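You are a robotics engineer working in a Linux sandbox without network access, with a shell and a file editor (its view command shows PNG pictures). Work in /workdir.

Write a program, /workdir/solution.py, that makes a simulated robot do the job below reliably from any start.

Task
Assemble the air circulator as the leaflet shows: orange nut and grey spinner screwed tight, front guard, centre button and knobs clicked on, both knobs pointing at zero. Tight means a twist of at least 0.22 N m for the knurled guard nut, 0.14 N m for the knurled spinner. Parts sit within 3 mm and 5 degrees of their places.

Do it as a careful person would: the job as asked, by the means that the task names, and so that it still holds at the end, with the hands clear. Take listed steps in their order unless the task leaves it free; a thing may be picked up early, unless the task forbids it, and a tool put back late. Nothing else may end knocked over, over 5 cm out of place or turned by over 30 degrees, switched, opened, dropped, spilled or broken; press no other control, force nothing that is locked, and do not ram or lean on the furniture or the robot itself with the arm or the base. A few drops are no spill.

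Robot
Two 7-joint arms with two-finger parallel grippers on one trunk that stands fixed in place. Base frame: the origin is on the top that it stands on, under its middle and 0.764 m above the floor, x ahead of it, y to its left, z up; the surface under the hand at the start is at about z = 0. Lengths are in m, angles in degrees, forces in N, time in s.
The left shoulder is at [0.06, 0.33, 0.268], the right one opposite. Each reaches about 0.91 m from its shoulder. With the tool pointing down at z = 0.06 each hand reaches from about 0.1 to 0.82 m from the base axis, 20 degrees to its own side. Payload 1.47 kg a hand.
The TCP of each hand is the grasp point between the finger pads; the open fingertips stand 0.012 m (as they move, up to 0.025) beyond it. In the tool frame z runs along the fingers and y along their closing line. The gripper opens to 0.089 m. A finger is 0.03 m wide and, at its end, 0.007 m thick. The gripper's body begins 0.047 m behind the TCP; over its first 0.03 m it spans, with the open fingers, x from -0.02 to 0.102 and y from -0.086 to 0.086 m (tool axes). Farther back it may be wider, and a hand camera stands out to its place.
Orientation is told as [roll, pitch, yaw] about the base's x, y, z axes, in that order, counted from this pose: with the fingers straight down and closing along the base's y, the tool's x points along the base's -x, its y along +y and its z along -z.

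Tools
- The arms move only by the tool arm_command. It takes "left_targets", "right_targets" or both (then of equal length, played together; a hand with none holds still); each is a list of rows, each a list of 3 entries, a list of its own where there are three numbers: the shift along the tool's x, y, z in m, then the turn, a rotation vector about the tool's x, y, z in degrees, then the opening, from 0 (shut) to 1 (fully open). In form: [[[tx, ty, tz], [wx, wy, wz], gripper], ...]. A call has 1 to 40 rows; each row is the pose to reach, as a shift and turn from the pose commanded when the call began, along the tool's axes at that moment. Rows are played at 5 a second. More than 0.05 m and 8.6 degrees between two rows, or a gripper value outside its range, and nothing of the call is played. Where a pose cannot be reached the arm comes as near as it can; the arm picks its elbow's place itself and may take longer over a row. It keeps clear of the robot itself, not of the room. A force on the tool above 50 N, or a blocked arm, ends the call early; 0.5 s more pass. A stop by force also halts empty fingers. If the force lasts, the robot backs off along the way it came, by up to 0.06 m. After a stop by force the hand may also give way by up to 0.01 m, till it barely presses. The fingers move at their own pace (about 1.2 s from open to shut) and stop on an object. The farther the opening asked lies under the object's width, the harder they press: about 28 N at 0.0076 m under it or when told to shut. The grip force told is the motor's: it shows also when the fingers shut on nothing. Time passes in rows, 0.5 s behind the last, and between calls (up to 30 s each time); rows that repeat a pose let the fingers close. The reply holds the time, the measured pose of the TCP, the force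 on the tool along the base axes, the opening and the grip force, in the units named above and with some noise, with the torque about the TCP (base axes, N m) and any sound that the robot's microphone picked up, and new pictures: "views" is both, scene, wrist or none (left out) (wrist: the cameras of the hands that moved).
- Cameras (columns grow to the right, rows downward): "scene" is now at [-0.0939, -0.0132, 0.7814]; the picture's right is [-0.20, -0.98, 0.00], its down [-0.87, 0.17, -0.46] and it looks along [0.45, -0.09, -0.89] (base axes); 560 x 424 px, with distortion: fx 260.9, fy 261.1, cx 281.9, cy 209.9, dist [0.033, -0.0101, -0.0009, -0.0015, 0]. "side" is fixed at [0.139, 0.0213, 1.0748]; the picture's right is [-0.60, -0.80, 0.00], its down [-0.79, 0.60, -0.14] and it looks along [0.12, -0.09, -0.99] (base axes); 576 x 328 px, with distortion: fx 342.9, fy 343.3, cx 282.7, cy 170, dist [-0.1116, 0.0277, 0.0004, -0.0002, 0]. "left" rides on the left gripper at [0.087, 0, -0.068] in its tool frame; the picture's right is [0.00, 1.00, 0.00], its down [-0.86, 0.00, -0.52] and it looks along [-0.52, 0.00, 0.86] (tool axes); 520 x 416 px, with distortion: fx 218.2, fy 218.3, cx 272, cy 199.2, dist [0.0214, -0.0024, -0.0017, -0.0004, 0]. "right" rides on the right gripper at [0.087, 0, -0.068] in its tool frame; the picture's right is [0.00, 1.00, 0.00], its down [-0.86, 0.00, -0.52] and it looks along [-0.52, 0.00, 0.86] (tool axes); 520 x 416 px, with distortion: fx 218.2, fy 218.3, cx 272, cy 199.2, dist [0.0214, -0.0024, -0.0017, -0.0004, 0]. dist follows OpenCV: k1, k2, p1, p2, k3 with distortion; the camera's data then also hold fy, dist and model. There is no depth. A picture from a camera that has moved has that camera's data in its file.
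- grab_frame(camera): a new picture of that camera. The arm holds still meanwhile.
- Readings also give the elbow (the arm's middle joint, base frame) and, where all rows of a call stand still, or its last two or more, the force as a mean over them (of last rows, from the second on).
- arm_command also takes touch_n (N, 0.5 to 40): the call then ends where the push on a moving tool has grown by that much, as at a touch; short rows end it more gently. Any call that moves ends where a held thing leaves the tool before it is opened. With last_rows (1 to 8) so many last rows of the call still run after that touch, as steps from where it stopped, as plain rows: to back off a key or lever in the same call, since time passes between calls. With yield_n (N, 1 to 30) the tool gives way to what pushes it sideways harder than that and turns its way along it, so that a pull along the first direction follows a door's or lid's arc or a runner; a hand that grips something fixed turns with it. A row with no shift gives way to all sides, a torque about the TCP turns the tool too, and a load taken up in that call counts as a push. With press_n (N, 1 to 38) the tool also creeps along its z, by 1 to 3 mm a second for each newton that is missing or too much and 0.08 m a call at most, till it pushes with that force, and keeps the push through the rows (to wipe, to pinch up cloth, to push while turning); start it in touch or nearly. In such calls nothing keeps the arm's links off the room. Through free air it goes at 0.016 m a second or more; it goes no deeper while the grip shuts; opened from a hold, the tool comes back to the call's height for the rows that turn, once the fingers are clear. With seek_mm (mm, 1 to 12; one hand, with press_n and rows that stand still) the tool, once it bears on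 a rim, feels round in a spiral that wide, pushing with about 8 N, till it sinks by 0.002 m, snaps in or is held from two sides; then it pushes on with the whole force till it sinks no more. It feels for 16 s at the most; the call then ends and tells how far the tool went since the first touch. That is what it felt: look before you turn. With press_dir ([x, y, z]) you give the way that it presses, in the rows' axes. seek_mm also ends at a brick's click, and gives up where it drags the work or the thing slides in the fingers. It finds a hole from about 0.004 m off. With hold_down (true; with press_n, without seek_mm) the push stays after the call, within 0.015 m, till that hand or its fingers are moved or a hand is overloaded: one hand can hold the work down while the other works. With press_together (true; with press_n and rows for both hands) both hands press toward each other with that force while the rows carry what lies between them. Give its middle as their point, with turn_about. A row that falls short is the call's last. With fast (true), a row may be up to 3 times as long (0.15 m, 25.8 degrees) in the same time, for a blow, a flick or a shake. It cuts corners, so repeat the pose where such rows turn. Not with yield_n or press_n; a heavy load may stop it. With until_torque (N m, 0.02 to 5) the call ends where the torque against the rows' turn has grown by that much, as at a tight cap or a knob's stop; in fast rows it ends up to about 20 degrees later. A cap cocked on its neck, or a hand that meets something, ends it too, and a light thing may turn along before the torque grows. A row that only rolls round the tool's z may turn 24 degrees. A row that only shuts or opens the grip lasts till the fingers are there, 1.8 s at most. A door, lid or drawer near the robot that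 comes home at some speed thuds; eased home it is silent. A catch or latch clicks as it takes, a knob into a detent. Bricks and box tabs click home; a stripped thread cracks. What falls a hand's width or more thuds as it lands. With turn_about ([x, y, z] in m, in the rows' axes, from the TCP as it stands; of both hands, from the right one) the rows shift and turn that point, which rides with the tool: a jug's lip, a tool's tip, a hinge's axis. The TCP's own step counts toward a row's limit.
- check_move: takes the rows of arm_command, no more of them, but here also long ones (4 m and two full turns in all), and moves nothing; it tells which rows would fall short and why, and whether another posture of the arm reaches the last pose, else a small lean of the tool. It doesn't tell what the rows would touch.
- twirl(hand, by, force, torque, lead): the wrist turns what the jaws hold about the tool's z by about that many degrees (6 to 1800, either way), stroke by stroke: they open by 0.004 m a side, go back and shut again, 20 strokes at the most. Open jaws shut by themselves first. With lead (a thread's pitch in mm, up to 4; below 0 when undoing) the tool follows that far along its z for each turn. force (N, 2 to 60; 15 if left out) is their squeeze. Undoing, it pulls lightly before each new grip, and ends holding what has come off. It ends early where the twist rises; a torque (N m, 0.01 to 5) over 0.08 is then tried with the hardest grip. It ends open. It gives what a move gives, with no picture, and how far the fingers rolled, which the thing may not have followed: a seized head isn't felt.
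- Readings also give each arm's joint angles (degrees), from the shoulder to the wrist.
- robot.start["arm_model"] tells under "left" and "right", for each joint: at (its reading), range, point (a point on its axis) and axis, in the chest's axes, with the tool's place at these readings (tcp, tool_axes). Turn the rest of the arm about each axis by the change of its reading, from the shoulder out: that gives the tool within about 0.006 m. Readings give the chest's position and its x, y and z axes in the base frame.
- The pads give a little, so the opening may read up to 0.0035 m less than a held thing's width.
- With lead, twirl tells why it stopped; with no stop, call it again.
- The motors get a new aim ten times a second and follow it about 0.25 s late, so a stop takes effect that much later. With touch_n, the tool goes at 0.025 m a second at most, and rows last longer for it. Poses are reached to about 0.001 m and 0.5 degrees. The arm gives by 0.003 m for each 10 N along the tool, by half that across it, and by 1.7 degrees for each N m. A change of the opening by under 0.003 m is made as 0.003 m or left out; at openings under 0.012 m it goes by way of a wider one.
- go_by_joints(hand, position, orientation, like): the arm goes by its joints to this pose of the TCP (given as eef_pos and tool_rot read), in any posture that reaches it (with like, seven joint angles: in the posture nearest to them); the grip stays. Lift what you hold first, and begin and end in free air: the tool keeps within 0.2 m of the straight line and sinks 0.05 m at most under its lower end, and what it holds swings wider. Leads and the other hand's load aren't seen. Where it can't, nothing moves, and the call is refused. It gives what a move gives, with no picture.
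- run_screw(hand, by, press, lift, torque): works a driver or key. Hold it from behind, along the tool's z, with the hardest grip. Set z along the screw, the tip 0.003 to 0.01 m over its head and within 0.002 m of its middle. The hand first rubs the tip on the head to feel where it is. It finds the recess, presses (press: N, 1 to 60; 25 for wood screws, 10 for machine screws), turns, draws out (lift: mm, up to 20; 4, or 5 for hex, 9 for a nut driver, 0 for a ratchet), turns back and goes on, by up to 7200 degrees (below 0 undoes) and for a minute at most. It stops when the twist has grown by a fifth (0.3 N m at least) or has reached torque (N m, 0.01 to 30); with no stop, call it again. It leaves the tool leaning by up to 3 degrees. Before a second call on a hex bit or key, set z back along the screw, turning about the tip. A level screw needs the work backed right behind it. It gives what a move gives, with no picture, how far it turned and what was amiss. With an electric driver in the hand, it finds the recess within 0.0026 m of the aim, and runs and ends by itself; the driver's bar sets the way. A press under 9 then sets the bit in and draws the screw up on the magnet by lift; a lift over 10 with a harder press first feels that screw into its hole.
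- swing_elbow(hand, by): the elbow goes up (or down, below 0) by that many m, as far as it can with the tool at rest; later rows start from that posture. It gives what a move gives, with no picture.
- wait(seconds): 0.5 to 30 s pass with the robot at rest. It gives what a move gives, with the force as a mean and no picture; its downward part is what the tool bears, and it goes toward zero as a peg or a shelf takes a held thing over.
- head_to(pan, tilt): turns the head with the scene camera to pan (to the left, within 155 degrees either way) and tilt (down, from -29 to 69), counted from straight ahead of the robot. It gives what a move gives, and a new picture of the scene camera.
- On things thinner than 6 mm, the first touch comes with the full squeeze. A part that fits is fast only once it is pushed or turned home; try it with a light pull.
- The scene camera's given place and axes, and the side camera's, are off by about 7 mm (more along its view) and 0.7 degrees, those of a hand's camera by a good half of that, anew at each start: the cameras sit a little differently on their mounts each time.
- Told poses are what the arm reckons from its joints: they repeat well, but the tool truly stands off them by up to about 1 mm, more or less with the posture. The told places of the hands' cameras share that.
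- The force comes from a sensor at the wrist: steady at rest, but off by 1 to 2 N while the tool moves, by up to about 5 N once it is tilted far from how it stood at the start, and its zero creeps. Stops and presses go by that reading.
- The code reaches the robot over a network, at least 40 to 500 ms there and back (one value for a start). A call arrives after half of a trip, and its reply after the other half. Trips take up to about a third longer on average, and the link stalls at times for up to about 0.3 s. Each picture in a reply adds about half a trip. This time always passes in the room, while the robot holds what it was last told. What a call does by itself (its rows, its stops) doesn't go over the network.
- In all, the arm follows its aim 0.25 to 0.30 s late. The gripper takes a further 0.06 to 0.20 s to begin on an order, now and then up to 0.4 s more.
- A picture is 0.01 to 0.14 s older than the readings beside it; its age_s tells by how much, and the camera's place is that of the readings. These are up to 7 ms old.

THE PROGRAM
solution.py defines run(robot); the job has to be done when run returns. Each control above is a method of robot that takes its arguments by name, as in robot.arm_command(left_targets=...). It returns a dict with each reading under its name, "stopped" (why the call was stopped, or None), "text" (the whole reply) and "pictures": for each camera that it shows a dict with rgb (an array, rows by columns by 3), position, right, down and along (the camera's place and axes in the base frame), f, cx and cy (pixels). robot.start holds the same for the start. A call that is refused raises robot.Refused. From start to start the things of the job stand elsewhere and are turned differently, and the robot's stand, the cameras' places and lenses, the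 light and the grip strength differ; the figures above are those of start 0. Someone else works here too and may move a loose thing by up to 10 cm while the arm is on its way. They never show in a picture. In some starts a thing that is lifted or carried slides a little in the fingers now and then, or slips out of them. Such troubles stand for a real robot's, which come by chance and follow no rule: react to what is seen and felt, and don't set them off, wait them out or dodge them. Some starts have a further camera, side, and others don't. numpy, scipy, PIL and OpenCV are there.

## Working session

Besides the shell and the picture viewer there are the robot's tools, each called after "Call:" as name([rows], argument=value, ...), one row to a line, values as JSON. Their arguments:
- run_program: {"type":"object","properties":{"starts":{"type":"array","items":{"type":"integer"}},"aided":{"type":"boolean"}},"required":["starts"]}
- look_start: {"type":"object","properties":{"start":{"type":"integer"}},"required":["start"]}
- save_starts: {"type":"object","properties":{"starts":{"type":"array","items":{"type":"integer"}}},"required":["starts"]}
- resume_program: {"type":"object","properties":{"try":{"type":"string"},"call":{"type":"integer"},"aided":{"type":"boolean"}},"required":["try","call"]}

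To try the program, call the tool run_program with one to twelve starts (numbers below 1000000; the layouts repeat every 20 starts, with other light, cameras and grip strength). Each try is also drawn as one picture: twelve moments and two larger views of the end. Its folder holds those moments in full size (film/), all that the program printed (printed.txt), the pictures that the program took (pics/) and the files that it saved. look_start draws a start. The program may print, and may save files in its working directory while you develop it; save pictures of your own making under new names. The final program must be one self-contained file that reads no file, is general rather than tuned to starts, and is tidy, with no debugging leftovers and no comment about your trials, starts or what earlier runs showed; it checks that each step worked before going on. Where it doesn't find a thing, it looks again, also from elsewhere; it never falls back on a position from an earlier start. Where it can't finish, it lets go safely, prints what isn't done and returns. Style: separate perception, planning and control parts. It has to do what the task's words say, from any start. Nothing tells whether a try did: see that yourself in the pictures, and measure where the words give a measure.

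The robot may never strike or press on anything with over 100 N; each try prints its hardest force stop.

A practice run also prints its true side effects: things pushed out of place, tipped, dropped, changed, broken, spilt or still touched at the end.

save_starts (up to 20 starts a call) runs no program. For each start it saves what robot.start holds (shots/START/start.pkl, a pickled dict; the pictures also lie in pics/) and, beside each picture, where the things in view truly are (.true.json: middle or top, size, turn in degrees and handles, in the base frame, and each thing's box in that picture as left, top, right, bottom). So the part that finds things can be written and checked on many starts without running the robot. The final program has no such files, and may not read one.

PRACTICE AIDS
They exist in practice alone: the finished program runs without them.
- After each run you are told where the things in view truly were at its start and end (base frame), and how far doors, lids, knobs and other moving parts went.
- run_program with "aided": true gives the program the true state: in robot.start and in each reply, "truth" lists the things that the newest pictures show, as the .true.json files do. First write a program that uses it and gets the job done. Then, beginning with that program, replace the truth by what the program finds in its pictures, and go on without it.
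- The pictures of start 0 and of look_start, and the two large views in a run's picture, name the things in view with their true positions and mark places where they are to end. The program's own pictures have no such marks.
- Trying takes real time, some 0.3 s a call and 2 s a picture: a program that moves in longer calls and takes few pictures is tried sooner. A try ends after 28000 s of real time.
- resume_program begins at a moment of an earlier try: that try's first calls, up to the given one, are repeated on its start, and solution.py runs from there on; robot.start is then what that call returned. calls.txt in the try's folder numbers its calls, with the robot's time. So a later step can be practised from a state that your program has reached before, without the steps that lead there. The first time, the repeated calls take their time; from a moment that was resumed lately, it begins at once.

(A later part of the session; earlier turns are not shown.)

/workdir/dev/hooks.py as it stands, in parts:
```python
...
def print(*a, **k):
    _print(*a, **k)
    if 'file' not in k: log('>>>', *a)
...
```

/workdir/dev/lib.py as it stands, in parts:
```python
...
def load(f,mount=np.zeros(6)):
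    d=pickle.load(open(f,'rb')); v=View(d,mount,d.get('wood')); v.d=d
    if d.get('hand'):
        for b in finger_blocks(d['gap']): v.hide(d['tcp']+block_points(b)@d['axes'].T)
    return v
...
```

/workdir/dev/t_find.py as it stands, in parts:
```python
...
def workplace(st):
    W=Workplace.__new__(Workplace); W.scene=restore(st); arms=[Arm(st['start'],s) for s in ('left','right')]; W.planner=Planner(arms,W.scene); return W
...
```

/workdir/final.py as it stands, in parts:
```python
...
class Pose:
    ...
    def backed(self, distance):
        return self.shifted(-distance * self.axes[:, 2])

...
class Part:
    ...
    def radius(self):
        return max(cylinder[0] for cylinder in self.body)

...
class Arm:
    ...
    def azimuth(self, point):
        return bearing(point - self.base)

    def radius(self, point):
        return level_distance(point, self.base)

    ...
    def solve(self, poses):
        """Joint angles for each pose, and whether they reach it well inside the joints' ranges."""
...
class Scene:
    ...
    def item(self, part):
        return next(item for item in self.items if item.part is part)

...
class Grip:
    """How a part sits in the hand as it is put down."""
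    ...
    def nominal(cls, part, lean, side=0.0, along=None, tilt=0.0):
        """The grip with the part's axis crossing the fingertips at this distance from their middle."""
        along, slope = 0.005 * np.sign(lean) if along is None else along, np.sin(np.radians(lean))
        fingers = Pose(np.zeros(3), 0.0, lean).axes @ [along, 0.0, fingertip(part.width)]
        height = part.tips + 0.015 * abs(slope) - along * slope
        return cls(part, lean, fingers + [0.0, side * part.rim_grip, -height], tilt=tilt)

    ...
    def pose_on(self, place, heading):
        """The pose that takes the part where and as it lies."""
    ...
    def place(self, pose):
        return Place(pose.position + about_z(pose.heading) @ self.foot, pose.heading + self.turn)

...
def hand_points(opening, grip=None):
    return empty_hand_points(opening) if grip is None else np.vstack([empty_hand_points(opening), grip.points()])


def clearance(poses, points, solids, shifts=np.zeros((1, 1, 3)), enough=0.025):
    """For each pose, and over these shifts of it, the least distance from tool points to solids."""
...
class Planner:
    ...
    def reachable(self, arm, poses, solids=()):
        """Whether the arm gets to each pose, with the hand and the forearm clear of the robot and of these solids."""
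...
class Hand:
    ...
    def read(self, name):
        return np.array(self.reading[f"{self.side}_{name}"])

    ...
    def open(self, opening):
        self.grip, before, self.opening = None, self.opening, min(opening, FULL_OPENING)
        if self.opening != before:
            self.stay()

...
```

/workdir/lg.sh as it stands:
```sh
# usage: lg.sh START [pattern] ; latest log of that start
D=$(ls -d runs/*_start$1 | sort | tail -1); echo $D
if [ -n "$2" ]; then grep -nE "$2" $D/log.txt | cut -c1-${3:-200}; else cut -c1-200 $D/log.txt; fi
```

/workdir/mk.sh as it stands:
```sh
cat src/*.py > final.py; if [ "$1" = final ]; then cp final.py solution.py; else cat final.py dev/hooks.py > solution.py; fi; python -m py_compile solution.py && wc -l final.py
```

```bash
cd /workdir && sh lg.sh 519 | tail -90 | cut -c1-220
```

```text
 424.0 r guard:look_round.travel.travel go_by_  [0.3508 0.0066 0.3006] h-65.7 l0.1 F[ 0.2  0.6 -0.4] Mz-0.01 g0.0101 q3 2
 426.2 r guard:retrieve.find.look_round arm_co1  [0.3508 0.0066 0.3002] h-65.6 l0.1 F[ 0.4  0.5 -0.4] Mz-0.01 g0.0888 q3 2
       look 048_guard_look_round.pkl 
 428.6 r guard:look_round.travel.travel go_by_  [0.3509 0.0065 0.3001] h-8.3 l0.2 F[ 0.4  1.  -0.3] Mz-0.01 g0.0888 q3 1
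 430.6 r guard:look_round.travel.travel go_by_  [0.3509 0.007  0.3   ] h49.2 l0.2 F[ 0.5  0.9 -0.3] Mz-0.01 g0.0888 q3 -1
       look 049_guard_look_round.pkl 
 433.0 r guard:look_round.travel.travel go_by_  [0.3507 0.0071 0.2998] h106.9 l0.1 F[ 0.5  0.5 -0.6] Mz-0.02 g0.0888 q3 -2
 435.1 r guard:look_round.travel.travel go_by_  [0.3504 0.0066 0.3   ] h164.2 l-0.0 F[ 0.7  0.8 -0.3] Mz-0.01 g0.0888 q3 -4
       look 050_guard_look_round.pkl 
        EXAMINE guard nut [ 0.2541 -0.1633  0.035 ] tilt 86 toward -166 q0.42 err [ -91.9 -142.3  -73. ] true tilt 180
        EXAMINE guard nut [ 0.2393 -0.1803 -0.0069] tilt 145 toward 39 q0.46 err [-106.7 -159.3 -114.9] true tilt 180
        EXAMINE guard nut [ 0.3606 -0.0252  0.063 ] tilt 86 toward 171 q0.50 err [ 14.6  -4.2 -45. ] true tilt 180
        EXAMINE guard nut [ 0.3453 -0.0213  0.1084] tilt 178 toward -47 q0.92 err [-0.7 -0.3  0.4] true tilt 180
        EXAMINE guard nut [ 0.2542 -0.1634  0.035 ] tilt 86 toward -165 q0.42 err [ -91.8 -142.4  -73. ] true tilt 180
        EXAMINE guard nut [ 0.242  -0.167   0.0087] tilt 139 toward 5 q0.45 err [-104.  -146.   -99.3] true tilt 180
        EXAMINE guard nut [ 0.3374 -0.0401  0.063 ] tilt 86 toward 62 q0.48 err [ -8.6 -19.1 -45. ] true tilt 180
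        EXAMINE guard nut [ 0.332  -0.0245  0.0322] tilt 108 toward 85 q0.52 err [-14.   -3.5 -75.8] true tilt 180
        EXAMINE guard nut [ 0.3607 -0.0252  0.063 ] tilt 86 toward 171 q0.50 err [ 14.7  -4.2 -45. ] true tilt 180
        EXAMINE guard nut [ 0.3472 -0.0188  0.0469] tilt 73 toward -39 q0.52 err [  1.2   2.2 -61.1] true tilt 180
        EXAMINE guard nut [ 0.255  -0.1564  0.035 ] tilt 86 toward 1 q0.42 err [ -91.  -135.4  -73. ] true tilt 180
        EXAMINE guard nut [ 0.2558 -0.1474  0.0536] tilt 99 toward 98 q0.40 err [ -90.2 -126.4  -54.4] true tilt 180
        EXAMINE guard nut [-0.0187  0.0342  0.026 ] tilt 86 toward -86 q0.13 err [-364.7   55.2  -82. ] true tilt 180
        EXAMINE guard nut [-0.0228  0.0431  0.1938] tilt 107 toward -56 q0.19 err [-368.8   64.1   85.8] true tilt 180
 453.3 r guard:look_round.travel.travel go_by_  [ 0.3457 -0.0215  0.2546] h162.3 l-0.1 F[ 0.7  0.5 -0.5] Mz-0.01 g0.0888 q3 -4
       look 051_guard_look_round.pkl 
 455.7 r guard:look_round.travel.travel go_by_  [ 0.3458 -0.0212  0.2547] h104.8 l0.1 F[ 0.5  0.5 -0.6] Mz-0.01 g0.0888 q3 1
 457.8 r guard:look_round.travel.travel go_by_  [ 0.3451 -0.0219  0.2541] h47.1 l0.1 F[ 0.6  0.9 -0.8] Mz-0.01 g0.0888 q3 6
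       look 052_guard_look_round.pkl 
 460.2 r guard:look_round.travel.travel go_by_  [ 0.3452 -0.0216  0.2539] h-10.4 l0.1 F[ 0.3  0.9 -0.8] Mz-0.01 g0.0888 q3 2
 462.3 r guard:look_round.travel.travel go_by_  [ 0.3455 -0.0211  0.2549] h-67.8 l0.1 F[ 0.3  1.  -0.2] Mz-0.01 g0.0888 q3 3
       look 053_guard_look_round.pkl 
        EXAMINE guard nut [ 0.3344 -0.0092  0.063 ] tilt 86 toward -72 q0.48 err [-11.6  11.8 -45. ] true tilt 180
        EXAMINE guard nut [ 0.3453 -0.0216  0.1096] tilt 179 toward -30 q0.87 err [-0.7 -0.6  1.6] true tilt 180
        FOUND lost False astray True guard nut [ 0.3453 -0.0216  0.1096] tilt 1 toward 150 q0.87 err [-0.7 -0.6  1.6] true tilt 180
        RELOC guard nut (np.float64(0.9), 'right lean 19.0 swing 0.0 tilt 0.0 open 0.061 pick 80 put 130 cost 6.5', array([0.4463, 0.1843, 0.009 ]))
 470.8 r guard:bring_back.relocate.grasp arm_co1  [ 0.3456 -0.0211  0.2549] h-67.7 l0.1 F[ 0.6  0.9 -0.3] Mz-0.01 g0.0609 q3 3
 473.3 r guard:grasp.travel.travel go_by_  [ 0.3495 -0.0012  0.2406] h6.1 l9.7 F[ 0.7  0.2 -0.4] Mz-0.01 g0.0609 q3 -0
 475.4 r guard:grasp.travel.travel go_by_  [0.3526 0.0188 0.2259] h80.1 l19.4 F[ 1.9  1.  -0.9] Mz-0.1 g0.0609 q3 -1
 476.8 r guard:relocate.grasp.close_on arm_co3  [ 0.3483 -0.0032  0.1651] h80.0 l19.4 F[ 1.5  0.3 -0.6] Mz-0.09 g0.0609 q3 -1
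 479.1 r guard:grasp.close_on.feel arm_co8  [ 0.3471 -0.0142  0.1308] h80.0 l19.4 F[ 1.7  0.7 -1.2] Mz-0.1 g0.0609 q3 -1
 481.0 r guard:relocate.grasp.close_on arm_co1  [ 0.3466 -0.0142  0.131 ] h80.0 l19.4 F[ 1.8  0.5 -0.5] Mz-0.11 g0.0504 q3 -1
       look 054_guard_grasp.pkl held est-true [ 0.3389 -0.352   1.025 ] tilt 180 yaw 15.0
 482.7 r guard:relocate.lift.feel arm_co3  [ 0.3465 -0.0142  0.1369] h80.0 l19.4 F[ 1.5  1.  -1. ] Mz-0.09 g0.0504 q3 -1
 483.6 r guard:bring_back.relocate.lift arm_co1  [ 0.3466 -0.0138  0.1311] h80.0 l19.4 F[ 1.7  0.6 -0.9] Mz-0.09 g0.0504 q3 -1
 484.6 r guard:bring_back.relocate.lift arm_co1  [ 0.3465 -0.0144  0.1431] h80.0 l19.4 F[ 1.7  0.9 -0.8] Mz-0.09 g0.0504 q3 -1
 485.8 r guard:put_down.travel.travel arm_co2  [ 0.3461 -0.0148  0.2168] h80.0 l19.4 F[ 1.5  0.6 -0.9] Mz-0.09 g0.0504 q3 0
 487.9 r guard:put_down.travel.travel go_by_  [0.3873 0.0611 0.2171] h99.6 l19.2 F[ 1.3  0.5 -1.1] Mz-0.08 g0.0504 q3 3
 489.3 r guard:put_down.travel.travel go_by_  [0.4232 0.1421 0.2166] h118.8 l19.3 F[ 1.2  0.8 -1.1] Mz-0.08 g0.0504 q3 1
 490.5 r guard:put_down.travel.travel arm_co1  [0.4239 0.1419 0.1873] h118.7 l19.2 F[ 1.1  1.1 -1.4] Mz-0.09 g0.0504 q3 1
 491.6 r guard:put_down.travel.travel go_by_  [0.4329 0.1657 0.187 ] h124.2 l19.2 F[ 0.8  0.6 -1.5] Mz-0.06 g0.0504 q3 2
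 492.9 r guard:put_down.travel.travel arm_co2  [0.4331 0.1659 0.1427] h124.6 l18.8 F[ 1.1  1.3 -1.1] Mz-0.09 g0.0504 q3 2
 494.0 r guard:put_down.travel.travel go_by_  [0.4418 0.1898 0.1422] h130.1 l18.8 F[ 0.7  0.9 -1.6] Mz-0.07 g0.0504 q3 3
 495.5 r guard:put_down.travel.travel arm_co4  [0.442  0.1889 0.0528] h129.9 l19.2 F[ 1.1  1.3 -0.8] Mz-0.09 g0.0273 q3 1 stopped in row 4 (right hand): the held thing left the tool; the commanded pos
>>> Mishap: the guard nut slipped out of the fingers.
 497.1 r -:free arm_co1  [0.4418 0.1886 0.0532] h129.9 l19.2 F[ 0.6  1.2 -1.2] Mz-0.07 g0.0372 q3 1
 498.2 r -:free arm_co2  [0.4355 0.1966 0.0812] h130.0 l19.2 F[ 0.9  0.7 -1.5] Mz-0.07 g0.0372 q3 2
        STATE 334
 500.3 r guard:park.travel.travel arm_co7  [0.4342 0.1946 0.2897] h130.0 l19.1 F[ 0.8  1.1 -1.8] Mz-0.08 g0.0372 q3 1 right hand out of reach, approached as far as the arm can: row 6 (row 6: the arm i
 501.2 r guard:park.travel.travel arm_co2  [0.434  0.1934 0.2925] h129.9 l19.2 F[ 1.   1.  -1.5] Mz-0.08 g0.0372 q3 1 right hand out of reach, approached as far as the arm can: row 1 (row 1: the arm i
 502.2 r guard:park.travel.travel arm_co2  [0.4338 0.1926 0.2946] h130.0 l19.2 F[ 1.   1.  -1.6] Mz-0.08 g0.0372 q3 1 right hand out of reach, approached as far as the arm can: row 1 (row 1: the arm i
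>>> Mishap: the right hand cannot get to where it is needed.
        STATE 337
 503.1 r guard:park.travel.travel arm_co2  [0.433  0.1916 0.2988] h130.0 l19.2 F[ 0.9  1.2 -1.3] Mz-0.08 g0.0372 q3 0 right hand out of reach, approached as far as the arm can: row 1 (row 1: the arm i
 505.1 r guard:park.travel.travel arm_co2  [0.4328 0.1914 0.3001] h130.0 l19.2 F[ 0.8  1.2 -1.2] Mz-0.09 g0.0372 q3 -0 right hand out of reach, approached as far as the arm can: row 1 (row 1: the arm 
 506.0 r guard:park.travel.travel arm_co1  [0.4328 0.1914 0.3002] h130.0 l19.2 F[ 0.6  0.9 -1.4] Mz-0.07 g0.0372 q3 -0 right hand out of reach, approached as far as the arm can: row 1 (row 1: the arm 
>>> Mishap: the right hand cannot get to where it is needed.
        STATE 340
 507.3 r guard:park.travel.travel arm_co2  [0.4326 0.1898 0.304 ] h130.0 l18.9 F[ 0.2  0.4 -1.3] Mz-0.04 g0.0372 q3 -1 right hand out of reach, approached as far as the arm can: row 1 (row 1: the arm 
 508.4 r guard:park.travel.travel arm_co2  [0.4327 0.1899 0.3054] h129.9 l18.9 F[ 0.8  0.9 -1.7] Mz-0.08 g0.0372 q3 -1 right hand out of reach, approached as far as the arm can: row 1 (row 1: the arm 
 509.4 r guard:park.travel.travel arm_co1  [0.4326 0.1892 0.3065] h130.0 l18.9 F[ 0.6  1.  -1.4] Mz-0.07 g0.0372 q3 -1 right hand out of reach, approached as far as the arm can: row 1 (row 1: the arm 
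>>> Mishap: the right hand cannot get to where it is needed.
        STATE 343
 510.3 r guard:park.travel.travel arm_co1  [0.4318 0.189  0.3078] h130.0 l18.9 F[ 0.9  1.1 -1.7] Mz-0.09 g0.0372 q3 -1 right hand out of reach, approached as far as the arm can: row 1 (row 1: the arm 
 511.5 r guard:park.travel.travel arm_co1  [0.4316 0.1873 0.3103] h130.0 l18.9 F[ 1.1  1.3 -1.3] Mz-0.09 g0.0372 q3 -1 right hand out of reach, approached as far as the arm can: row 1 (row 1: the arm 
 512.6 r guard:park.travel.travel arm_co1  [0.4308 0.1871 0.312 ] h130.0 l18.8 F[ 1.1  0.7 -1.9] Mz-0.08 g0.0372 q3 -2 right hand out of reach, approached as far as the arm can: row 1 (row 1: the arm 
>>> Mishap: the right hand cannot get to where it is needed.
        STATE 346
 513.6 r guard:park.travel.travel arm_co1  [0.4311 0.1869 0.3129] h130.0 l18.8 F[ 0.6  1.1 -1.3] Mz-0.07 g0.0372 q3 -3 right hand out of reach, approached as far as the arm can: row 1 (row 1: the arm 
 514.5 r guard:park.travel.travel arm_co1  [0.43   0.1862 0.3148] h130.0 l18.8 F[ 0.9  1.4 -1.3] Mz-0.1 g0.0372 q3 -3 right hand out of reach, approached as far as the arm can: row 1 (row 1: the arm i
 515.5 r guard:park.travel.travel arm_co1  [0.4289 0.1849 0.3165] h129.9 l18.9 F[ 0.7  0.9 -1.3] Mz-0.07 g0.0372 q3 -3 right hand out of reach, approached as far as the arm can: row 1 (row 1: the arm 
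>>> Mishap: the right hand cannot get to where it is needed.
        STATE 349
 516.4 r guard:park.travel.travel arm_co1  [0.429  0.1838 0.3172] h129.9 l18.9 F[ 1.1  1.1 -1.4] Mz-0.09 g0.0372 q3 -5 right hand out of reach, approached as far as the arm can: row 1 (row 1: the arm 
 517.4 r guard:park.travel.travel arm_co1  [0.4287 0.1842 0.3187] h130.0 l18.8 F[ 1.4  1.2 -1.5] Mz-0.1 g0.0372 q3 -7 right hand out of reach, approached as far as the arm can: row 1 (row 1: the arm i
 518.3 r guard:park.travel.travel arm_co1  [0.4288 0.1828 0.321 ] h130.0 l18.8 F[ 0.8  1.1 -1.5] Mz-0.07 g0.0372 q3 -7 right hand out of reach, approached as far as the arm can: row 1 (row 1: the arm 
>>> Mishap: the right hand cannot get to where it is needed.
 519.3 r -:park.travel.travel arm_co1  [0.428  0.182  0.3215] h130.0 l18.5 F[ 1.1  1.4 -1.4] Mz-0.1 g0.0372 q3 -9 right hand out of reach, approached as far as the arm can: row 1 (row 1: the arm is st
 520.4 r -:park.travel.travel arm_co1  [0.428  0.1813 0.3229] h130.0 l18.5 F[ 1.3  1.  -1.3] Mz-0.09 g0.0372 q3 -10 right hand out of reach, approached as far as the arm can: row 1 (row 1: the arm is 
 521.4 r -:park.travel.travel arm_co1  [0.428  0.1808 0.3254] h130.1 l18.4 F[ 1.1  1.1 -1.5] Mz-0.09 g0.0372 q3 -10 right hand out of reach, approached as far as the arm can: row 1 (row 1: the arm is 
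>>> Not done: the guard nut is not mounted; the rotor is not mounted; the spinner is not mounted; the front guard is not mounted; the centre button is not mounted.
```

```bash
cd /workdir && sh lg.sh 500 "STATE|>>>|PLAN|RELOC|locate|FOUND|INJECT" | tail -60; cat dev/t_find.py | head -40
```

```text
285: 329.6 r spinner:make_handy.relocate.grasp arm_co3  [ 0.2246 -0.2325  0.0761] h0.1 l19.2 F[-0.1 -0.4 -0.2] Mz-0.02 g0.0551 q3 2
286:       look 045_spinner_locate.pkl 
287:        locate [ 0.1622 -0.2691  0.009 ] yaw -0.4 q0.81 err [ 0.2 -0.1  0. ] 4.6 tilt 0
288:>>> Mishap: the spinner has moved.
289:        STATE 249
290:        PLAN guard nut left lean 0.0 swing 0.0 tilt 0.0 open 0.072 pick 320 put 300 cost 2.3
291:        PLAN rotor right lean 0.0 swing 0.0 tilt 0.0 open 0.060 pick 70 put 40 cost 0.0
292:        RELOC spinner (np.float64(1.6), 'right lean 26.0 swing 0.0 tilt 0.0 open 0.055 pick 40 put 90 cost 5.7', array([ 0.3903, -0.231 ,  0.009 ]))
295:       look 046_spinner_locate.pkl 
296:        locate [ 0.1546 -0.2752  0.009 ] yaw -0.4 q0.90 err [ 0.6 -1.2  0. ] 5.6 tilt 0
297:>>> Mishap: the spinner has moved.
298:        STATE 252
299:        PLAN guard nut left lean 0.0 swing 0.0 tilt 0.0 open 0.072 pick 320 put 300 cost 2.3
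300:        PLAN rotor right lean 0.0 swing 0.0 tilt 0.0 open 0.060 pick 70 put 40 cost 0.0
301:        RELOC spinner None
302:        PLAN spinner None
303:        PLAN front guard right lean 0.0 swing 0.0 tilt 0.0 open 0.064 pick 350 put 40 cost 0.0
304:        RELOC centre button (np.float64(1.6), 'right lean 19.0 swing 0.0 tilt 0.0 open 0.060 pick 10 put 120 cost 3.6', array([ 0.3029, -0.2576,  0.009 ]))
306: 348.3 r centre:make_handy.relocate.grasp arm_co1  [ 0.2463 -0.299   0.1332] h9.9 l18.9 F[-0.1 -0.7 -0.5] Mz-0.03 g0.0603 q3 0
307:       look 047_centre_locate.pkl 
308:        locate [ 0.2046 -0.3083  0.009 ] yaw -0.4 q0.98 err [ 0.6 -1.3 -0. ] -0.4 tilt 0
309: 349.8 r centre:make_handy.relocate.grasp arm_co3  [ 0.2233 -0.3055  0.0721] h9.9 l19.0 F[ 0.  -0.3 -1.1] Mz-0.03 g0.0603 q3 -0
310:       look 048_centre_locate.pkl 
311:        locate [ 0.204  -0.3084  0.009 ] yaw -0.4 q0.78 err [-0.  -1.4 -0. ] -0.4 tilt 0
313: 354.2 r centre:relocate.grasp.close_on arm_co1  [ 0.2119 -0.3064  0.0394] h10.4 l19.0 F[ 0.3 -0.3 -0.4] Mz-0.02 g0.0374 q3 0
315: 355.2 r centre:make_handy.relocate.lift arm_co1  [ 0.2113 -0.3066  0.0517] h10.4 l19.0 F[ 0.3 -0.5 -0.8] Mz-0.04 g0.0374 q3 0
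321: 363.6 r centre:relocate.put_down.feel arm_co10  [ 0.2988 -0.2506  0.0392] h120.1 l19.3 F[ 0.4 -1.  -0.2] Mz0.02 g0.0374 q3 3 stopped in row 9 (right hand): the force on the tool changed by as muc
322: 364.8 r centre:relocate.put_down.let_go arm_co1  [ 0.2987 -0.2506  0.0392] h120.1 l19.3 F[ 0.3 -1.  -0.6] Mz0.02 g0.0533 q3 3
323: 366.1 r centre:relocate.put_down.let_go arm_co3  [ 0.2986 -0.2506  0.08  ] h120.1 l19.3 F[ 0.3 -0.6 -0.8] Mz0.0 g0.0533 q3 1
324:        PLAN centre button right lean 13.0 swing 0.0 tilt 0.0 open 0.060 pick 310 put 40 cost 1.6
325:        PLAN rear guard left lean 0.0 swing 0.0 tilt 0.0 open 0.030 pick 50 put 310 cost 0.1
347:       look 051_rear_locate.pkl 
348:        locate [0.361  0.1685 0.009 ] yaw -0.4 q0.90 err [-0.   1.5 -0. ] -0.4 tilt 0
350:       look 052_rear_locate.pkl 
351:        locate [0.3609 0.168  0.009 ] yaw -0.4 q0.83 err [-0.1  1.  -0. ] -0.4 tilt 0
377:        STATE 315
378:        PLAN guard nut left lean 0.0 swing 0.0 tilt 0.0 open 0.072 pick 190 put 300 cost 1.1
387:       look 057_guard_locate.pkl 
388:        locate [0.411  0.0279 0.009 ] yaw 219.9 q0.90 err [ 1.   1.9 -0. ] -0.1 tilt 0
390:       look 058_guard_locate.pkl 
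391:        locate [0.4114 0.028  0.009 ] yaw 219.9 q0.78 err [ 1.4  2.  -0. ] -0.1 tilt 0
445:        STATE 376
446:        PLAN rotor right lean 0.0 swing 0.0 tilt 0.0 open 0.060 pick 70 put 40 cost 0.0
470:       look 063_rotor_locate.pkl 
471:        locate [0.208  0.0566 0.009 ] yaw -0.4 q1.00 err [-0.1 -1.1 -0. ] -0.4 tilt 0
473:       look 064_rotor_locate.pkl 
474:        locate [0.2079 0.0562 0.009 ] yaw -0.4 q0.96 err [-0.2 -1.5 -0. ] -0.4 tilt 0
501:        STATE 424
502:        RELOC spinner None
503:        PLAN spinner None
504:>>> Mishap: no hand can bring the spinner to the stand.
505:        STATE 424
543:        FOUND lost False astray True spinner [ 0.1547 -0.2743  0.019 ] tilt 0 toward 0 q0.93 err [ 0.7 -0.3  0. ] true tilt 0
544:        RELOC spinner None
545:>>> Mishap: the spinner is out of reach.
546:        STATE 443
581:        FOUND lost False astray True spinner [ 0.1548 -0.2743  0.019 ] tilt 0 toward 0 q0.93 err [ 0.8 -0.3  0. ] true tilt 0
582:        RELOC spinner None
583:>>> Mishap: the spinner is out of reach.
590:>>> Not done: the spinner is not mounted; the front guard is not mounted; the centre button is not mounted.
# usage: t_find.py RUN_DIR LOOK... : guesses for the lost item in those looks, with reasons
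exec(open('dev/lib.py').read())
def unpl(p): return None if p is None else Place(p[0], p[1], Rotation.from_quat(p[2]), p[3])
def restore(st):
    sc=Scene(); sc.stand = unpl(st['stand']); sc.board = Area(unpl(st['board'][0]), st['board'][1]); sc.held = None if st['held'] is None else sc.items[st['held']]
    for i, s in zip(sc.items, st['items']): i.place = unpl(s[0]); i.lost, i.astray, i.turns, i.mounted = s[1:]
    return sc
def views_of(run,nums):
    out=[]
    for n in nums:
        f=glob.glob(f'runs/{run}/{int(n):03d}_*.pkl')[0]; d=pickle.load(open(f,'rb')); out.append(load(f,d['mount']))
    return out
def workplace(st):
    W=Workplace.__new__(Workplace); W.scene=restore(st); arms=[Arm(st['start'],s) for s in ('left','right')]; W.planner=Planner(arms,W.scene); return W
if __name__=='__main__':
    V=views_of(sys.argv[1],sys.argv[2:]); W=workplace(V[0].d['state']); sc=W.scene; item=sc.held; part=item.part
    T=[t for t in V[0].d['truth'] if KEY[part.name] in t['name']]; print(part.name,[(t['centre'],t['tilt']) for t in T])
    table = Area(Place(at_height(sc.board.place.position, 0.004), sc.board.place.yaw), sc.board.half + 0.2)
    for point in blobs(V,part,table,8):
        for p in (examine(V,part,point,sc.ground(point)),examine(V,part,point)):
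            print(point*1e3,p.to_base(part.height/2*UP)*1e3,'tilt %.0f q%.2f'%(p.tilt,p.quality),'d %.0f/%.0f'%(1e3*np.linalg.norm(part.middle(p)-point),1e3*(0.012+0.6*part.radius)),sc.admits(item,p),sc.taken(item,p))
```

```bash
cd /workdir && ls runs/071_start500 | grep -v pkl; ls runs/071_start500/film; sh lg.sh 500 | sed -n 225,300p | cut -c1-200; python - <<'E'
import pickle
st=pickle.load(open('runs/071_start500/state_424.pkl','rb'))
m=st['start']['arm_model']['right']
for k,v in m.items(): print(k,v)
print(st['board'], st['stand'])
E
```

```text
calls.txt
film
film.png
log.txt
pics
printed.txt
solution.py
00_0s.png
01_33s.png
02_67s.png
03_90s.png
04_129s.png
05_184s.png
06_253s.png
07_352s.png
08_507s.png
09_623s.png
10_750s.png
11_849s.png
 265.2 r knob:click.ease.press arm_co8 1.0 [ 0.2019 -0.1383  0.0663] h-10.6 l-0.3 F[-0.1 -0.7  0.4] Mz0.0 g0.0263 q3 2
 266.5 r knob:mount.click.let_go arm_co1  [ 0.2019 -0.1383  0.0662] h-10.6 l-0.3 F[-0.2 -1.1 -0.6] Mz0.0 g0.0429 q3 2
 267.9 r knob:mount.click.let_go arm_co3  [ 0.2023 -0.1387  0.1061] h-10.5 l-0.4 F[ 0.1 -0.8 -0.4] Mz0.0 g0.0429 q3 2
 269.2 r knob:click.aim.pointer_error arm_co3  [ 0.2027 -0.1385  0.1702] h-10.5 l-0.3 F[ 0.3 -0.3 -0.6] Mz0.0 g0.0429 q3 2
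       look 036_knob_locate.pkl 
        locate [ 0.2028 -0.1389  0.0387] yaw -0.8 q0.97 err [-0.2 -0.9 -0.3] -0.8 tilt 0
       look 037_knob_inspect_stand.pkl 
        stand [ 0.3095 -0.1091  0.009 ] yaw -0.6 q0.76 err [ 0.5 -2.1  0. ] -0.6 tilt 0
 271.0 r knob:mount.mount.click arm_co1  [ 0.2022 -0.1391  0.17  ] h-10.5 l-0.2 F[-0.1 -0.8 -0.5] Mz0.0 g0.0 q3 2
 272.2 r knob:click.travel.travel go_by_  [ 0.1955 -0.1379  0.1077] h-10.3 l13.0 F[-0.1 -1.  -0.4] Mz-0.04 g0.0 q3 -1
 273.1 r knob:click.travel.travel arm_co1  [ 0.1944 -0.1378  0.092 ] h-10.8 l13.1 F[ 0.  -1.1 -0.6] Mz-0.04 g0.0 q3 -1
 274.6 r knob:mount.click.bear_on arm_co4  [ 0.1956 -0.1371  0.0825] h-10.4 l12.9 F[-2.6 -2.7  9.8] Mz-0.04 g0.0 q3 -1
 276.8 r knob:mount.click.press arm_co8 17.0 [ 0.1952 -0.1372  0.0811] h-10.4 l12.1 F[-2.  -0.2 15.8] Mz-0.04 g0.0 q3 0 heard: snap
 279.1 r knob:click.ease.press arm_co8 1.0 [ 0.1933 -0.1384  0.0813] h-10.4 l12.5 F[-0.5 -1.3  2.9] Mz-0.04 g0.0 q3 0
 280.3 r knob:mount.mount.click arm_co2  [ 0.1929 -0.1394  0.1108] h-10.4 l12.6 F[-0.3 -0.4 -0.7] Mz-0.02 g0.0 q3 0
 281.5 r knob:mount.mount.pointer_error arm_co3  [ 0.1931 -0.1397  0.1701] h-10.4 l12.5 F[-0.3 -1.1 -0.6] Mz-0.04 g0.0 q3 0
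       look 038_knob_locate.pkl 
        locate [ 0.2032 -0.139   0.0387] yaw -0.2 q1.00 err [ 0.2 -1.   0.7] -0.2 tilt 0
       look 039_knob_inspect_stand.pkl 
        stand [ 0.3103 -0.1085  0.009 ] yaw -0.2 q0.90 err [ 1.3 -1.5  0. ] -0.2 tilt 0
 283.0 r knob:mount.mount arm_co2  [ 0.1931 -0.1393  0.2   ] h-10.4 l12.4 F[ 0.3 -0.8 -0.3] Mz-0.03 g0.0 q3 1
       look 040_knob_inspect_stand.pkl 
        stand [ 0.3101 -0.1091  0.009 ] yaw -0.5 q0.88 err [ 1.1 -2.1  0. ] -0.5 tilt 0
        STATE 217
        RELOC guard nut (np.float64(2.2), 'right lean 0.0 swing 0.0 tilt 0.0 open 0.072 pick 290 put 150 cost 0.7', array([0.4096, 0.0266, 0.009 ]))
 285.9 r guard:grasp.travel.travel go_by_  [ 0.2554 -0.1759  0.1666] h-40.5 l6.5 F[-0.4 -0.9 -1. ] Mz-0.02 g0.0 q3 2
 287.2 r guard:grasp.travel.travel go_by_  [ 0.3066 -0.2333  0.1332] h-70.0 l0.2 F[ 0.1 -1.  -0.2] Mz-0.01 g0.0 q3 -1
 289.1 r guard:make_handy.relocate.grasp arm_co1  [ 0.3065 -0.2332  0.133 ] h-70.1 l-0.2 F[ 0.  -1.  -0.6] Mz0.01 g0.0722 q3 -0
       look 041_guard_locate.pkl 
        locate [ 0.3051 -0.2333  0.009 ] yaw -0.4 q0.99 err [ 0.1 -0.3 -0. ] -0.4 tilt 0
 290.5 r guard:make_handy.relocate.grasp arm_co3  [ 0.3045 -0.2332  0.0683] h-70.0 l0.3 F[-0.3 -1.2 -0.6] Mz0.0 g0.0722 q3 -0
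       look 042_guard_locate.pkl 
        locate [ 0.3047 -0.2325  0.009 ] yaw -0.4 q0.77 err [-0.3  0.5 -0. ] -0.4 tilt 0
 293.0 r guard:grasp.close_on.feel arm_co8  [ 0.3048 -0.232   0.0339] h-70.0 l-0.2 F[ 0.2 -0.3 -0.1] Mz0.0 g0.0722 q3 1
 295.0 r guard:relocate.grasp.close_on arm_co1  [ 0.3048 -0.2321  0.034 ] h-70.0 l-0.2 F[ 0.  -0.5  0.3] Mz0.0 g0.0511 q3 1
       look 043_guard_grasp.pkl held est-true [-0.0819 -0.4244 -0.0017] tilt 0 yaw -0.4
 296.0 r guard:make_handy.relocate.lift arm_co1  [ 0.3042 -0.2324  0.0462] h-70.0 l-0.2 F[ 0.4 -0.6 -0.8] Mz-0.01 g0.0511 q3 1
 297.4 r guard:put_down.travel.travel arm_co3  [ 0.3048 -0.2324  0.1388] h-70.0 l-0.1 F[ 0.1 -1.2 -0.6] Mz-0.01 g0.0511 q3 -0
 298.7 r guard:put_down.travel.travel go_by_  [ 0.3275 -0.2057  0.1389] h-40.6 l-0.3 F[-0.1 -1.1 -0.7] Mz0.0 g0.0511 q3 -0
 299.6 r guard:put_down.travel.travel arm_co1  [ 0.3267 -0.2059  0.1693] h-40.6 l-0.3 F[ 0.1 -0.8 -1.1] Mz0.0 g0.0511 q3 0
 301.6 r guard:put_down.travel.travel go_by_  [ 0.3701 -0.1366  0.1695] h25.5 l-0.3 F[ 0.  -1.2 -1. ] Mz0.0 g0.0511 q3 -2
 303.6 r guard:put_down.travel.travel go_by_  [ 0.3984 -0.0541  0.1689] h91.2 l-0.3 F[ 0.2 -1.  -0.8] Mz0.0 g0.0511 q3 -2
 304.7 r guard:put_down.travel.travel arm_co2  [ 0.3985 -0.0545  0.1241] h91.2 l-0.2 F[ 0.3 -0.8 -0.5] Mz0.0 g0.0511 q3 -2
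 305.8 r guard:put_down.travel.travel go_by_  [ 0.4024 -0.0346  0.1233] h105.9 l-0.1 F[ 0.  -0.8 -1. ] Mz0.01 g0.0511 q3 -0
 306.7 r guard:put_down.travel.travel arm_co1  [ 0.4024 -0.0349  0.0944] h105.8 l-0.2 F[ 0.2 -1.3 -1. ] Mz0.0 g0.0511 q3 0
 308.3 r guard:put_down.travel.travel go_by_  [0.4102 0.0266 0.0933] h149.9 l-0.1 F[ 0.1 -1.2 -1. ] Mz0.01 g0.0511 q3 1
 310.2 r guard:put_down.travel.travel arm_co2  [0.4098 0.0275 0.0497] h149.9 l-0.4 F[-0.1 -1.  -0.5] Mz0.0 g0.0511 q3 2
 312.9 r guard:relocate.put_down.feel arm_co10  [0.4102 0.0268 0.0338] h150.3 l-0.2 F[ 0.1 -0.9 -0.1] Mz-0.01 g0.0511 q3 2 stopped in row 10 (right hand): the force on the tool changed by as much as w
 314.1 r guard:relocate.put_down.let_go arm_co1  [0.4102 0.0261 0.0338] h150.3 l-0.2 F[-0.2 -1.1 -0.7] Mz0.0 g0.0684 q3 2
 315.4 r guard:relocate.put_down.let_go arm_co3  [0.4101 0.0258 0.074 ] h150.3 l-0.1 F[ 0.  -1.1 -0.6] Mz0.0 g0.0684 q3 2
        PLAN guard nut left lean 0.0 swing 0.0 tilt 0.0 open 0.072 pick 320 put 300 cost 2.3
        PLAN rotor right lean 0.0 swing 0.0 tilt 0.0 open 0.060 pick 70 put 40 cost 0.0
        RELOC spinner (np.float64(1.6), 'right lean 19.0 swing 0.0 tilt 0.0 open 0.055 pick 0 put 80 cost 2.4', array([ 0.3903, -0.231 ,  0.009 ]))
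 319.3 r spinner:make_handy.relocate.grasp arm_co1  [0.4101 0.0258 0.074 ] h150.3 l-0.2 F[ 0.  -1.  -0.7] Mz0.0 g0.0551 q3 2
 321.6 r spinner:grasp.travel.travel arm_co4  [0.4096 0.0259 0.2086] h150.3 l-0.1 F[ 0.1 -0.7 -0.2] Mz0.0 g0.0551 q3 4
 323.4 r spinner:grasp.travel.travel go_by_  [ 0.371  -0.0738  0.2086] h100.3 l6.4 F[ 0.  -1.  -0.5] Mz0.0 g0.0551 q3 3
 325.1 r spinner:grasp.travel.travel go_by_  [ 0.3164 -0.1597  0.2086] h50.0 l12.5 F[ 0.3 -0.6 -0.8] Mz-0.03 g0.0551 q3 1
 326.7 r spinner:grasp.travel.travel go_by_  [ 0.2474 -0.2331  0.2086] h-0.1 l18.9 F[ 0.  -0.7 -0.9] Mz-0.04 g0.0551 q3 1
 328.1 r spinner:grasp.travel.travel arm_co3  [ 0.2468 -0.2316  0.1371] h0.1 l19.0 F[ 0.3 -0.9 -0.4] Mz-0.05 g0.0551 q3 1
       look 044_spinner_locate.pkl 
        locate [ 0.2097 -0.2334  0.009 ] yaw -0.4 q1.00 err [-0.3 -1.4  0. ] -0.4 tilt 0
 329.6 r spinner:make_handy.relocate.grasp arm_co3  [ 0.2246 -0.2325  0.0761] h0.1 l19.2 F[-0.1 -0.4 -0.2] Mz-0.02 g0.0551 q3 2
       look 045_spinner_locate.pkl 
        locate [ 0.1622 -0.2691  0.009 ] yaw -0.4 q0.81 err [ 0.2 -0.1  0. ] 4.6 tilt 0
>>> Mishap: the spinner has moved.
        STATE 249
        PLAN guard nut left lean 0.0 swing 0.0 tilt 0.0 open 0.072 pick 320 put 300 cost 2.3
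        PLAN rotor right lean 0.0 swing 0.0 tilt 0.0 open 0.060 pick 70 put 40 cost 0.0
        RELOC spinner (np.float64(1.6), 'right lean 26.0 swing 0.0 tilt 0.0 open 0.055 pick 40 put 90 cost 5.7', array([ 0.3903, -0.231 ,  0.009 ]))
 333.9 r spinner:grasp.travel.travel arm_co2  [ 0.224  -0.2331  0.1359] h0.0 l18.8 F[-0.1 -0.9 -0.6] Mz-0.05 g0.0551 q3 2
 335.2 r spinner:grasp.travel.travel go_by_  [ 0.2007 -0.2364  0.1352] h40.2 l26.1 F[-0.1 -0.5 -0.9] Mz-0.03 g0.0551 q3 1
       look 046_spinner_locate.pkl 
        locate [ 0.1546 -0.2752  0.009 ] yaw -0.4 q0.90 err [ 0.6 -1.2  0. ] 5.6 tilt 0
>>> Mishap: the spinner has moved.
        STATE 252
        PLAN guard nut left lean 0.0 swing 0.0 tilt 0.0 open 0.072 pick 320 put 300 cost 2.3
at [-72.36, -23.21, 42.73, 120.66, 15.9, 77.29, 144.43]
range [[-175.0, 175.0], [-116.0, 118.0], [-175.0, 175.0], [-3.0, 181.0], [-175.0, 175.0], [-95.0, 178.0], [-175.0, 175.0]]
point [[0.06, -0.33, 0.0], [0.06, -0.33, 0.0], [0.025, -0.22, 0.2693], [0.0697, -0.2429, 0.2845], [0.367, -0.4298, 0.282], [0.367, -0.4298, 0.282], [0.4288, -0.474, 0.185]]
axis [[0.0, 0.0, 1.0], [0.953, 0.3031, 0.0], [-0.1194, 0.3756, 0.9191], [0.511, 0.8169, -0.2674], [0.7932, -0.568, -0.2197], [0.5822, 0.813, -0.0002], [0.0002, -0.0004, -1.0]]
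slides [False, False, False, False, False, False, False]
tcp [0.4289, -0.4741, 0.0352]
tool_axes [[-1.0, 0.0006, -0.0002], [0.0006, 1.0, -0.0004], [0.0002, -0.0004, -1.0]]
((array([ 0.29561192, -0.10738313,  0.009     ]), -0.37447357177734375, array([0., 0., 0., 1.]), 0.0), array([0.17004864, 0.37844941])) (array([ 0.31031272, -0.10686206,  0.009     ]), np.float64(-0.39760775876711646), array([0., 0., 0., 1.]), 0.6449704142011834)
```

View /workdir/runs/071_start500/film.png

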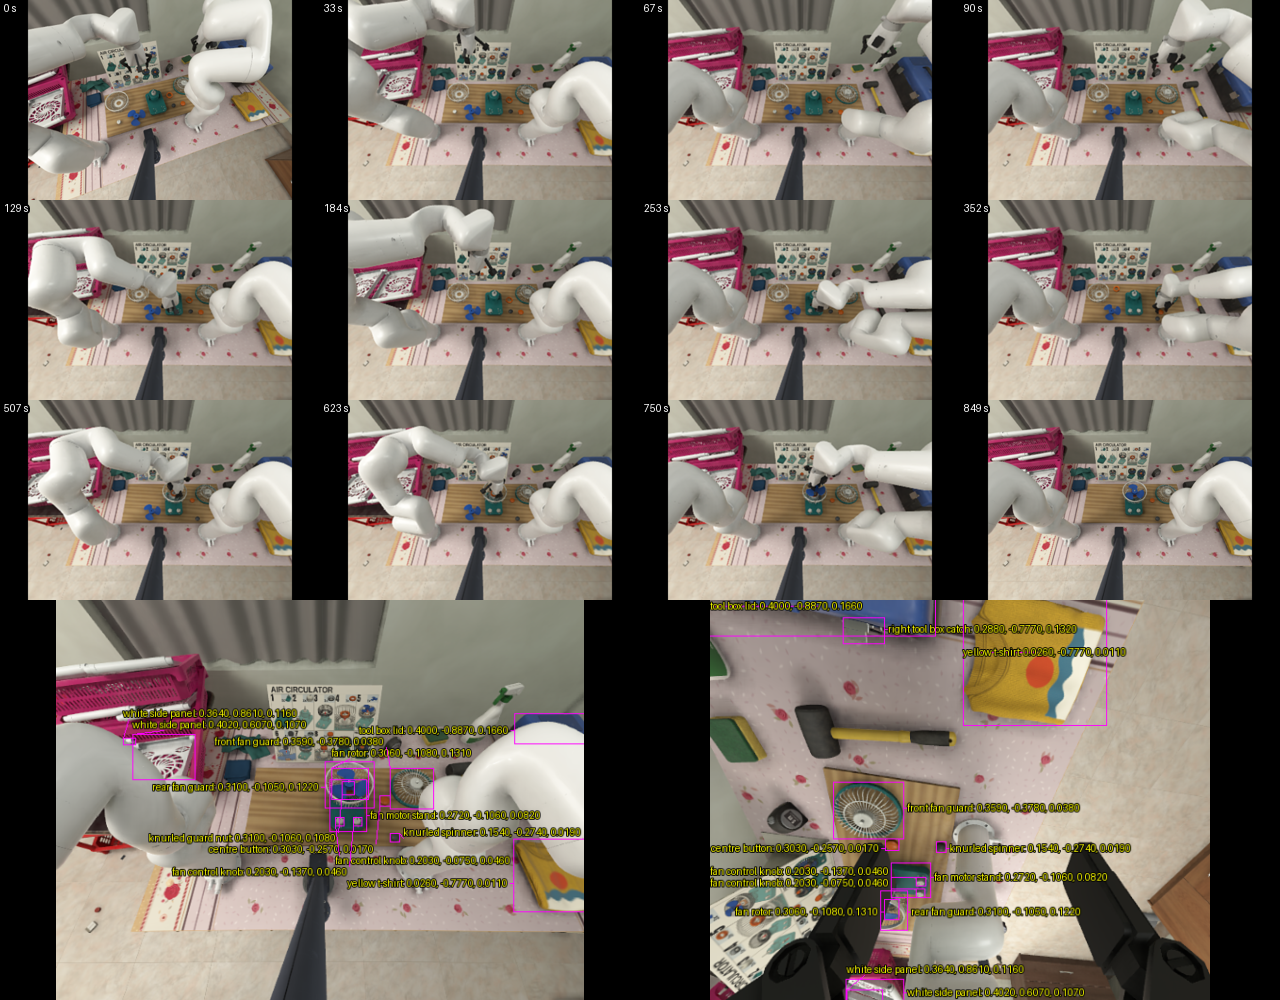

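```bash
cd /workdir && cat > dev/t_near.py <<'E'
_a=__import__('sys').argv; __name__='x'; exec(open('dev/t_find.py').read())
st=pickle.load(open('runs/071_start500/state_424.pkl','rb')); W=workplace(st); sc=W.scene; P=W.planner; item=sc.items[5]; part=item.part
arm=P.arms[1]
solids=sc.solids(item)
for lean in (19,26,33,38,-35,-45,-57):
    g=Grip.nominal(part,lean,0.0,0.010*np.sign(lean))
    for h in (arm.azimuth(item.place.position)+(0 if lean>0 else 180)+d for d in (-40,-20,0,20,40)):
        p=g.pose_on(item.place,h)
        ps=[p]+[replace(p.backed(0.10),lean=s*lean) for s in (1,0.5,0)]
        j,ok=arm.solve(ps)
        print(lean,round(h),ok,P.reachable(arm,ps),j[0].round(0),j[1].round(0),'r',round(arm.radius(ps[0].position),3),round(arm.radius(ps[1].position),3), 'room',clearance([p],hand_points(0.055),solids).round(3))
E
sh mk.sh; cat dev/lib.py | head -20; python dev/t_near.py
```

```text
2245 final.py
import pickle,glob,sys,time,json,os
for _f in sorted(glob.glob('/workdir/src/*.py')): exec(compile(open(_f).read(),_f,'exec'))
sys.path.insert(0,'/workdir/dev'); from crop import grid as tile
np.set_printoptions(precision=2,suppress=True,linewidth=200)
def load(f,mount=np.zeros(6)):
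    d=pickle.load(open(f,'rb')); v=View(d,mount,d.get('wood')); v.d=d
    if d.get('hand'):
        for b in finger_blocks(d['gap']): v.hide(d['tcp']+block_points(b)@d['axes'].T)
    return v
KEY={'stand':'motor','knob':'knob','rear guard':'rear fan','guard nut':'nut','rotor':'rotor','spinner':'spinner','front guard':'front fan','centre button':'button'}
def truths(v,part):
    out=[]
    for t in v.d['truth']:
        if KEY[part.name] in t['name']:
            y=t['yaw']+90; c=np.array(t['centre'])
            if part.name=='stand': c=c+0.038*unit(y)
            if part.name=='rotor': c=c+about_z(y)@[0.0031,0.0037,0]
            out.append(Place(at_height(c,t['foot_top_z'][0]),y))
    return sorted(out,key=lambda p:np.linalg.norm(p.position-v.d['tcp']))
def show(v,outs,place,scale=3,pad=12,size=380):
19 -10 [False  True False False] [False  True False False] [ 15. -47.   0. 186.   9.  59.  19.] [ 10. -53.   0. 171.   7.  80.  18.] r 0.108 0.135 room [0.03]
19 10 [False  True False False] [False  True False False] [ 23. -43.   0. 184.   5.  58.   9.] [ 20. -50.   0. 170.   3.  79.   9.] r 0.108 0.139 room [0.03]
19 30 [False  True False False] [False  True False False] [ 30. -42.   0. 184.  -0.  58.  -0.] [ 30. -49.   0. 169.  -0.  79.  -0.] r 0.108 0.14 room [0.01]
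19 50 [False  True False False] [False  True False False] [ 37. -43.   0. 184.  -5.  58.  -9.] [ 40. -50.   0. 170.  -3.  79.  -9.] r 0.108 0.139 room [0.01]
19 70 [False  True False False] [False  True False False] [ 45. -47.   0. 186.  -9.  59. -19.] [ 50. -53.   0. 171.  -7.  80. -18.] r 0.108 0.135 room [0.02]
26 -10 [False  True  True False] [False  True  True False] [ 12. -32.   0. 180.  11.  58.  14.] [  7. -39.   0. 165.   7.  78.  14.] r 0.111 0.147 room [0.02]
26 10 [False  True  True False] [False  True  True False] [ 21. -29.   0. 178.   6.  57.   7.] [ 19. -35.   0. 163.   4.  78.   7.] r 0.111 0.153 room [0.03]
26 30 [False  True  True False] [False  True  True False] [ 30. -28.   0. 177.  -0.  57.  -0.] [ 30. -34.   0. 163.  -0.  78.  -0.] r 0.111 0.155 room [0.01]
26 50 [False  True  True False] [False  True  True False] [ 39. -29.   0. 178.  -6.  57.  -7.] [ 42. -35.   0. 163.  -4.  78.  -7.] r 0.111 0.153 room [0.01]
26 70 [False  True  True False] [False  True  True False] [ 48. -32.   0. 180. -11.  58. -14.] [ 53. -39.   0. 165.  -7.  78. -14.] r 0.111 0.147 room [0.01]
33 -10 [ True  True  True False] [ True  True  True False] [  9. -21.   0. 174.  12.  59.  10.] [  5. -26.   0. 159.   8.  79.  11.] r 0.113 0.16 room [0.01]
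33 10 [ True  True  True False] [ True  True  True False] [ 20. -18.   0. 172.   6.  60.   5.] [ 17. -23.   0. 157.   4.  79.   5.] r 0.114 0.166 room [0.02]
33 30 [ True  True  True False] [ True  True  True False] [ 30. -17.   0. 171.  -0.  60.  -0.] [ 30. -22.   0. 156.  -0.  79.  -0.] r 0.114 0.169 room [0.02]
33 50 [ True  True  True False] [ True  True  True False] [ 40. -18.   0. 172.  -6.  60.  -5.] [ 43. -23.   0. 157.  -4.  79.  -5.] r 0.114 0.166 room [0.]
33 70 [ True  True  True False] [ True  True  True False] [ 51. -21.   0. 174. -12.  59. -10.] [ 55. -26.   0. 159.  -8.  79. -11.] r 0.113 0.16 room [0.]
38 -10 [ True  True  True False] [ True  True  True False] [  8. -14.   0. 169.  12.  61.   8.] [  3. -17.   0. 155.   8.  80.   9.] r 0.115 0.168 room [0.]
38 10 [ True  True  True False] [ True  True  True False] [ 19. -11.   0. 167.   6.  62.   4.] [ 17. -14.   0. 152.   4.  80.   5.] r 0.116 0.176 room [0.01]
38 30 [ True  True  True False] [ True  True  True False] [ 30. -10.   0. 166.  -0.  62.  -0.] [ 30. -13.   0. 151.  -0.  80.  -0.] r 0.117 0.178 room [0.01]
38 50 [ True  True  True False] [ True  True  True False] [ 41. -11.   0. 167.  -6.  62.  -4.] [ 43. -14.   0. 152.  -4.  80.  -5.] r 0.116 0.176 room [0.]
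38 70 [ True  True  True False] [ True  True  True False] [ 52. -13.   0. 169. -12.  61.  -8.] [ 57. -17.   0. 155.  -8.  80.  -9.] r 0.115 0.168 room [0.]
-35 170 [False False False False] [False False False False] [   9.  -18.    0.  172.   12.   60. -171.] [   4.  -22.    0.  157.    8.   79. -170.] r 0.114 0.163 room [0.03]
-35 190 [False False False False] [False False False False] [  19.  -15.    0.  170.    6.   60. -175.] [  17.  -19.    0.  155.    4.   79. -175.] r 0.115 0.17 room [0.02]
-35 210 [False False False False] [False False False False] [ 30. -15.   0. 169.   0.  61. 180.] [ 30. -18.   0. 154.   0.  79. 180.] r 0.115 0.173 room [0.01]
-35 230 [False False False False] [False False False False] [ 41. -15.   0. 170.  -6.  60. 175.] [ 43. -19.   0. 155.  -4.  79. 175.] r 0.115 0.17 room [0.02]
-35 250 [False False False False] [False False False False] [ 51. -18.   0. 172. -12.  60. 171.] [ 56. -22.   0. 157.  -8.  79. 170.] r 0.114 0.163 room [0.01]
-45 170 [False False False False] [False False False False] [   6.   -4.    0.  164.   12.   65. -174.] [   2.   -6.    0.  148.    9.   82. -173.] r 0.117 0.179 room [0.03]
-45 190 [False False False False] [False False False False] [  18.   -2.    0.  161.    6.   66. -177.] [  16.   -4.    0.  146.    4.   83. -176.] r 0.119 0.188 room [0.]
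-45 210 [False False False False] [False False False False] [ 30.  -2.   0. 160.   0.  66. 180.] [ 30.  -3.   0. 145.   0.  83. 180.] r 0.12 0.19 room [0.]
-45 230 [False False False False] [False False False False] [ 42.  -2.   0. 161.  -6.  66. 177.] [ 44.  -4.   0. 146.  -4.  83. 176.] r 0.119 0.188 room [0.]
-45 250 [False False False False] [False False False False] [ 54.  -4.   0. 164. -12.  65. 174.] [ 58.  -6.   0. 148.  -8.  82. 173.] r 0.117 0.179 room [0.]
-57 170 [False False False False] [False False False False] [   4.   10.    0.  154.   12.   73. -176.] [   0.   11.    0.  137.    9.   88. -175.] r 0.121 0.196 room [0.01]
-57 190 [False False False False] [False False False False] [  17.   12.    0.  151.    6.   74. -178.] [  15.   14.    0.  134.    4.   89. -177.] r 0.124 0.205 room [0.]
-57 210 [False False False False] [False False False False] [ 30.  12.   0. 150.   0.  74. 180.] [ 30.  14.   0. 133.   0.  90. 180.] r 0.125 0.208 room [0.]
-57 230 [False False False False] [False False False False] [ 43.  12.   0. 151.  -6.  74. 178.] [ 45.  14.   0. 134.  -4.  89. 177.] r 0.124 0.205 room [0.]
-57 250 [False False False False] [False False False False] [ 56.  10.   0. 154. -12.  73. 176.] [ 60.  11.   0. 137.  -9.  88. 175.] r 0.121 0.196 room [0.]
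```

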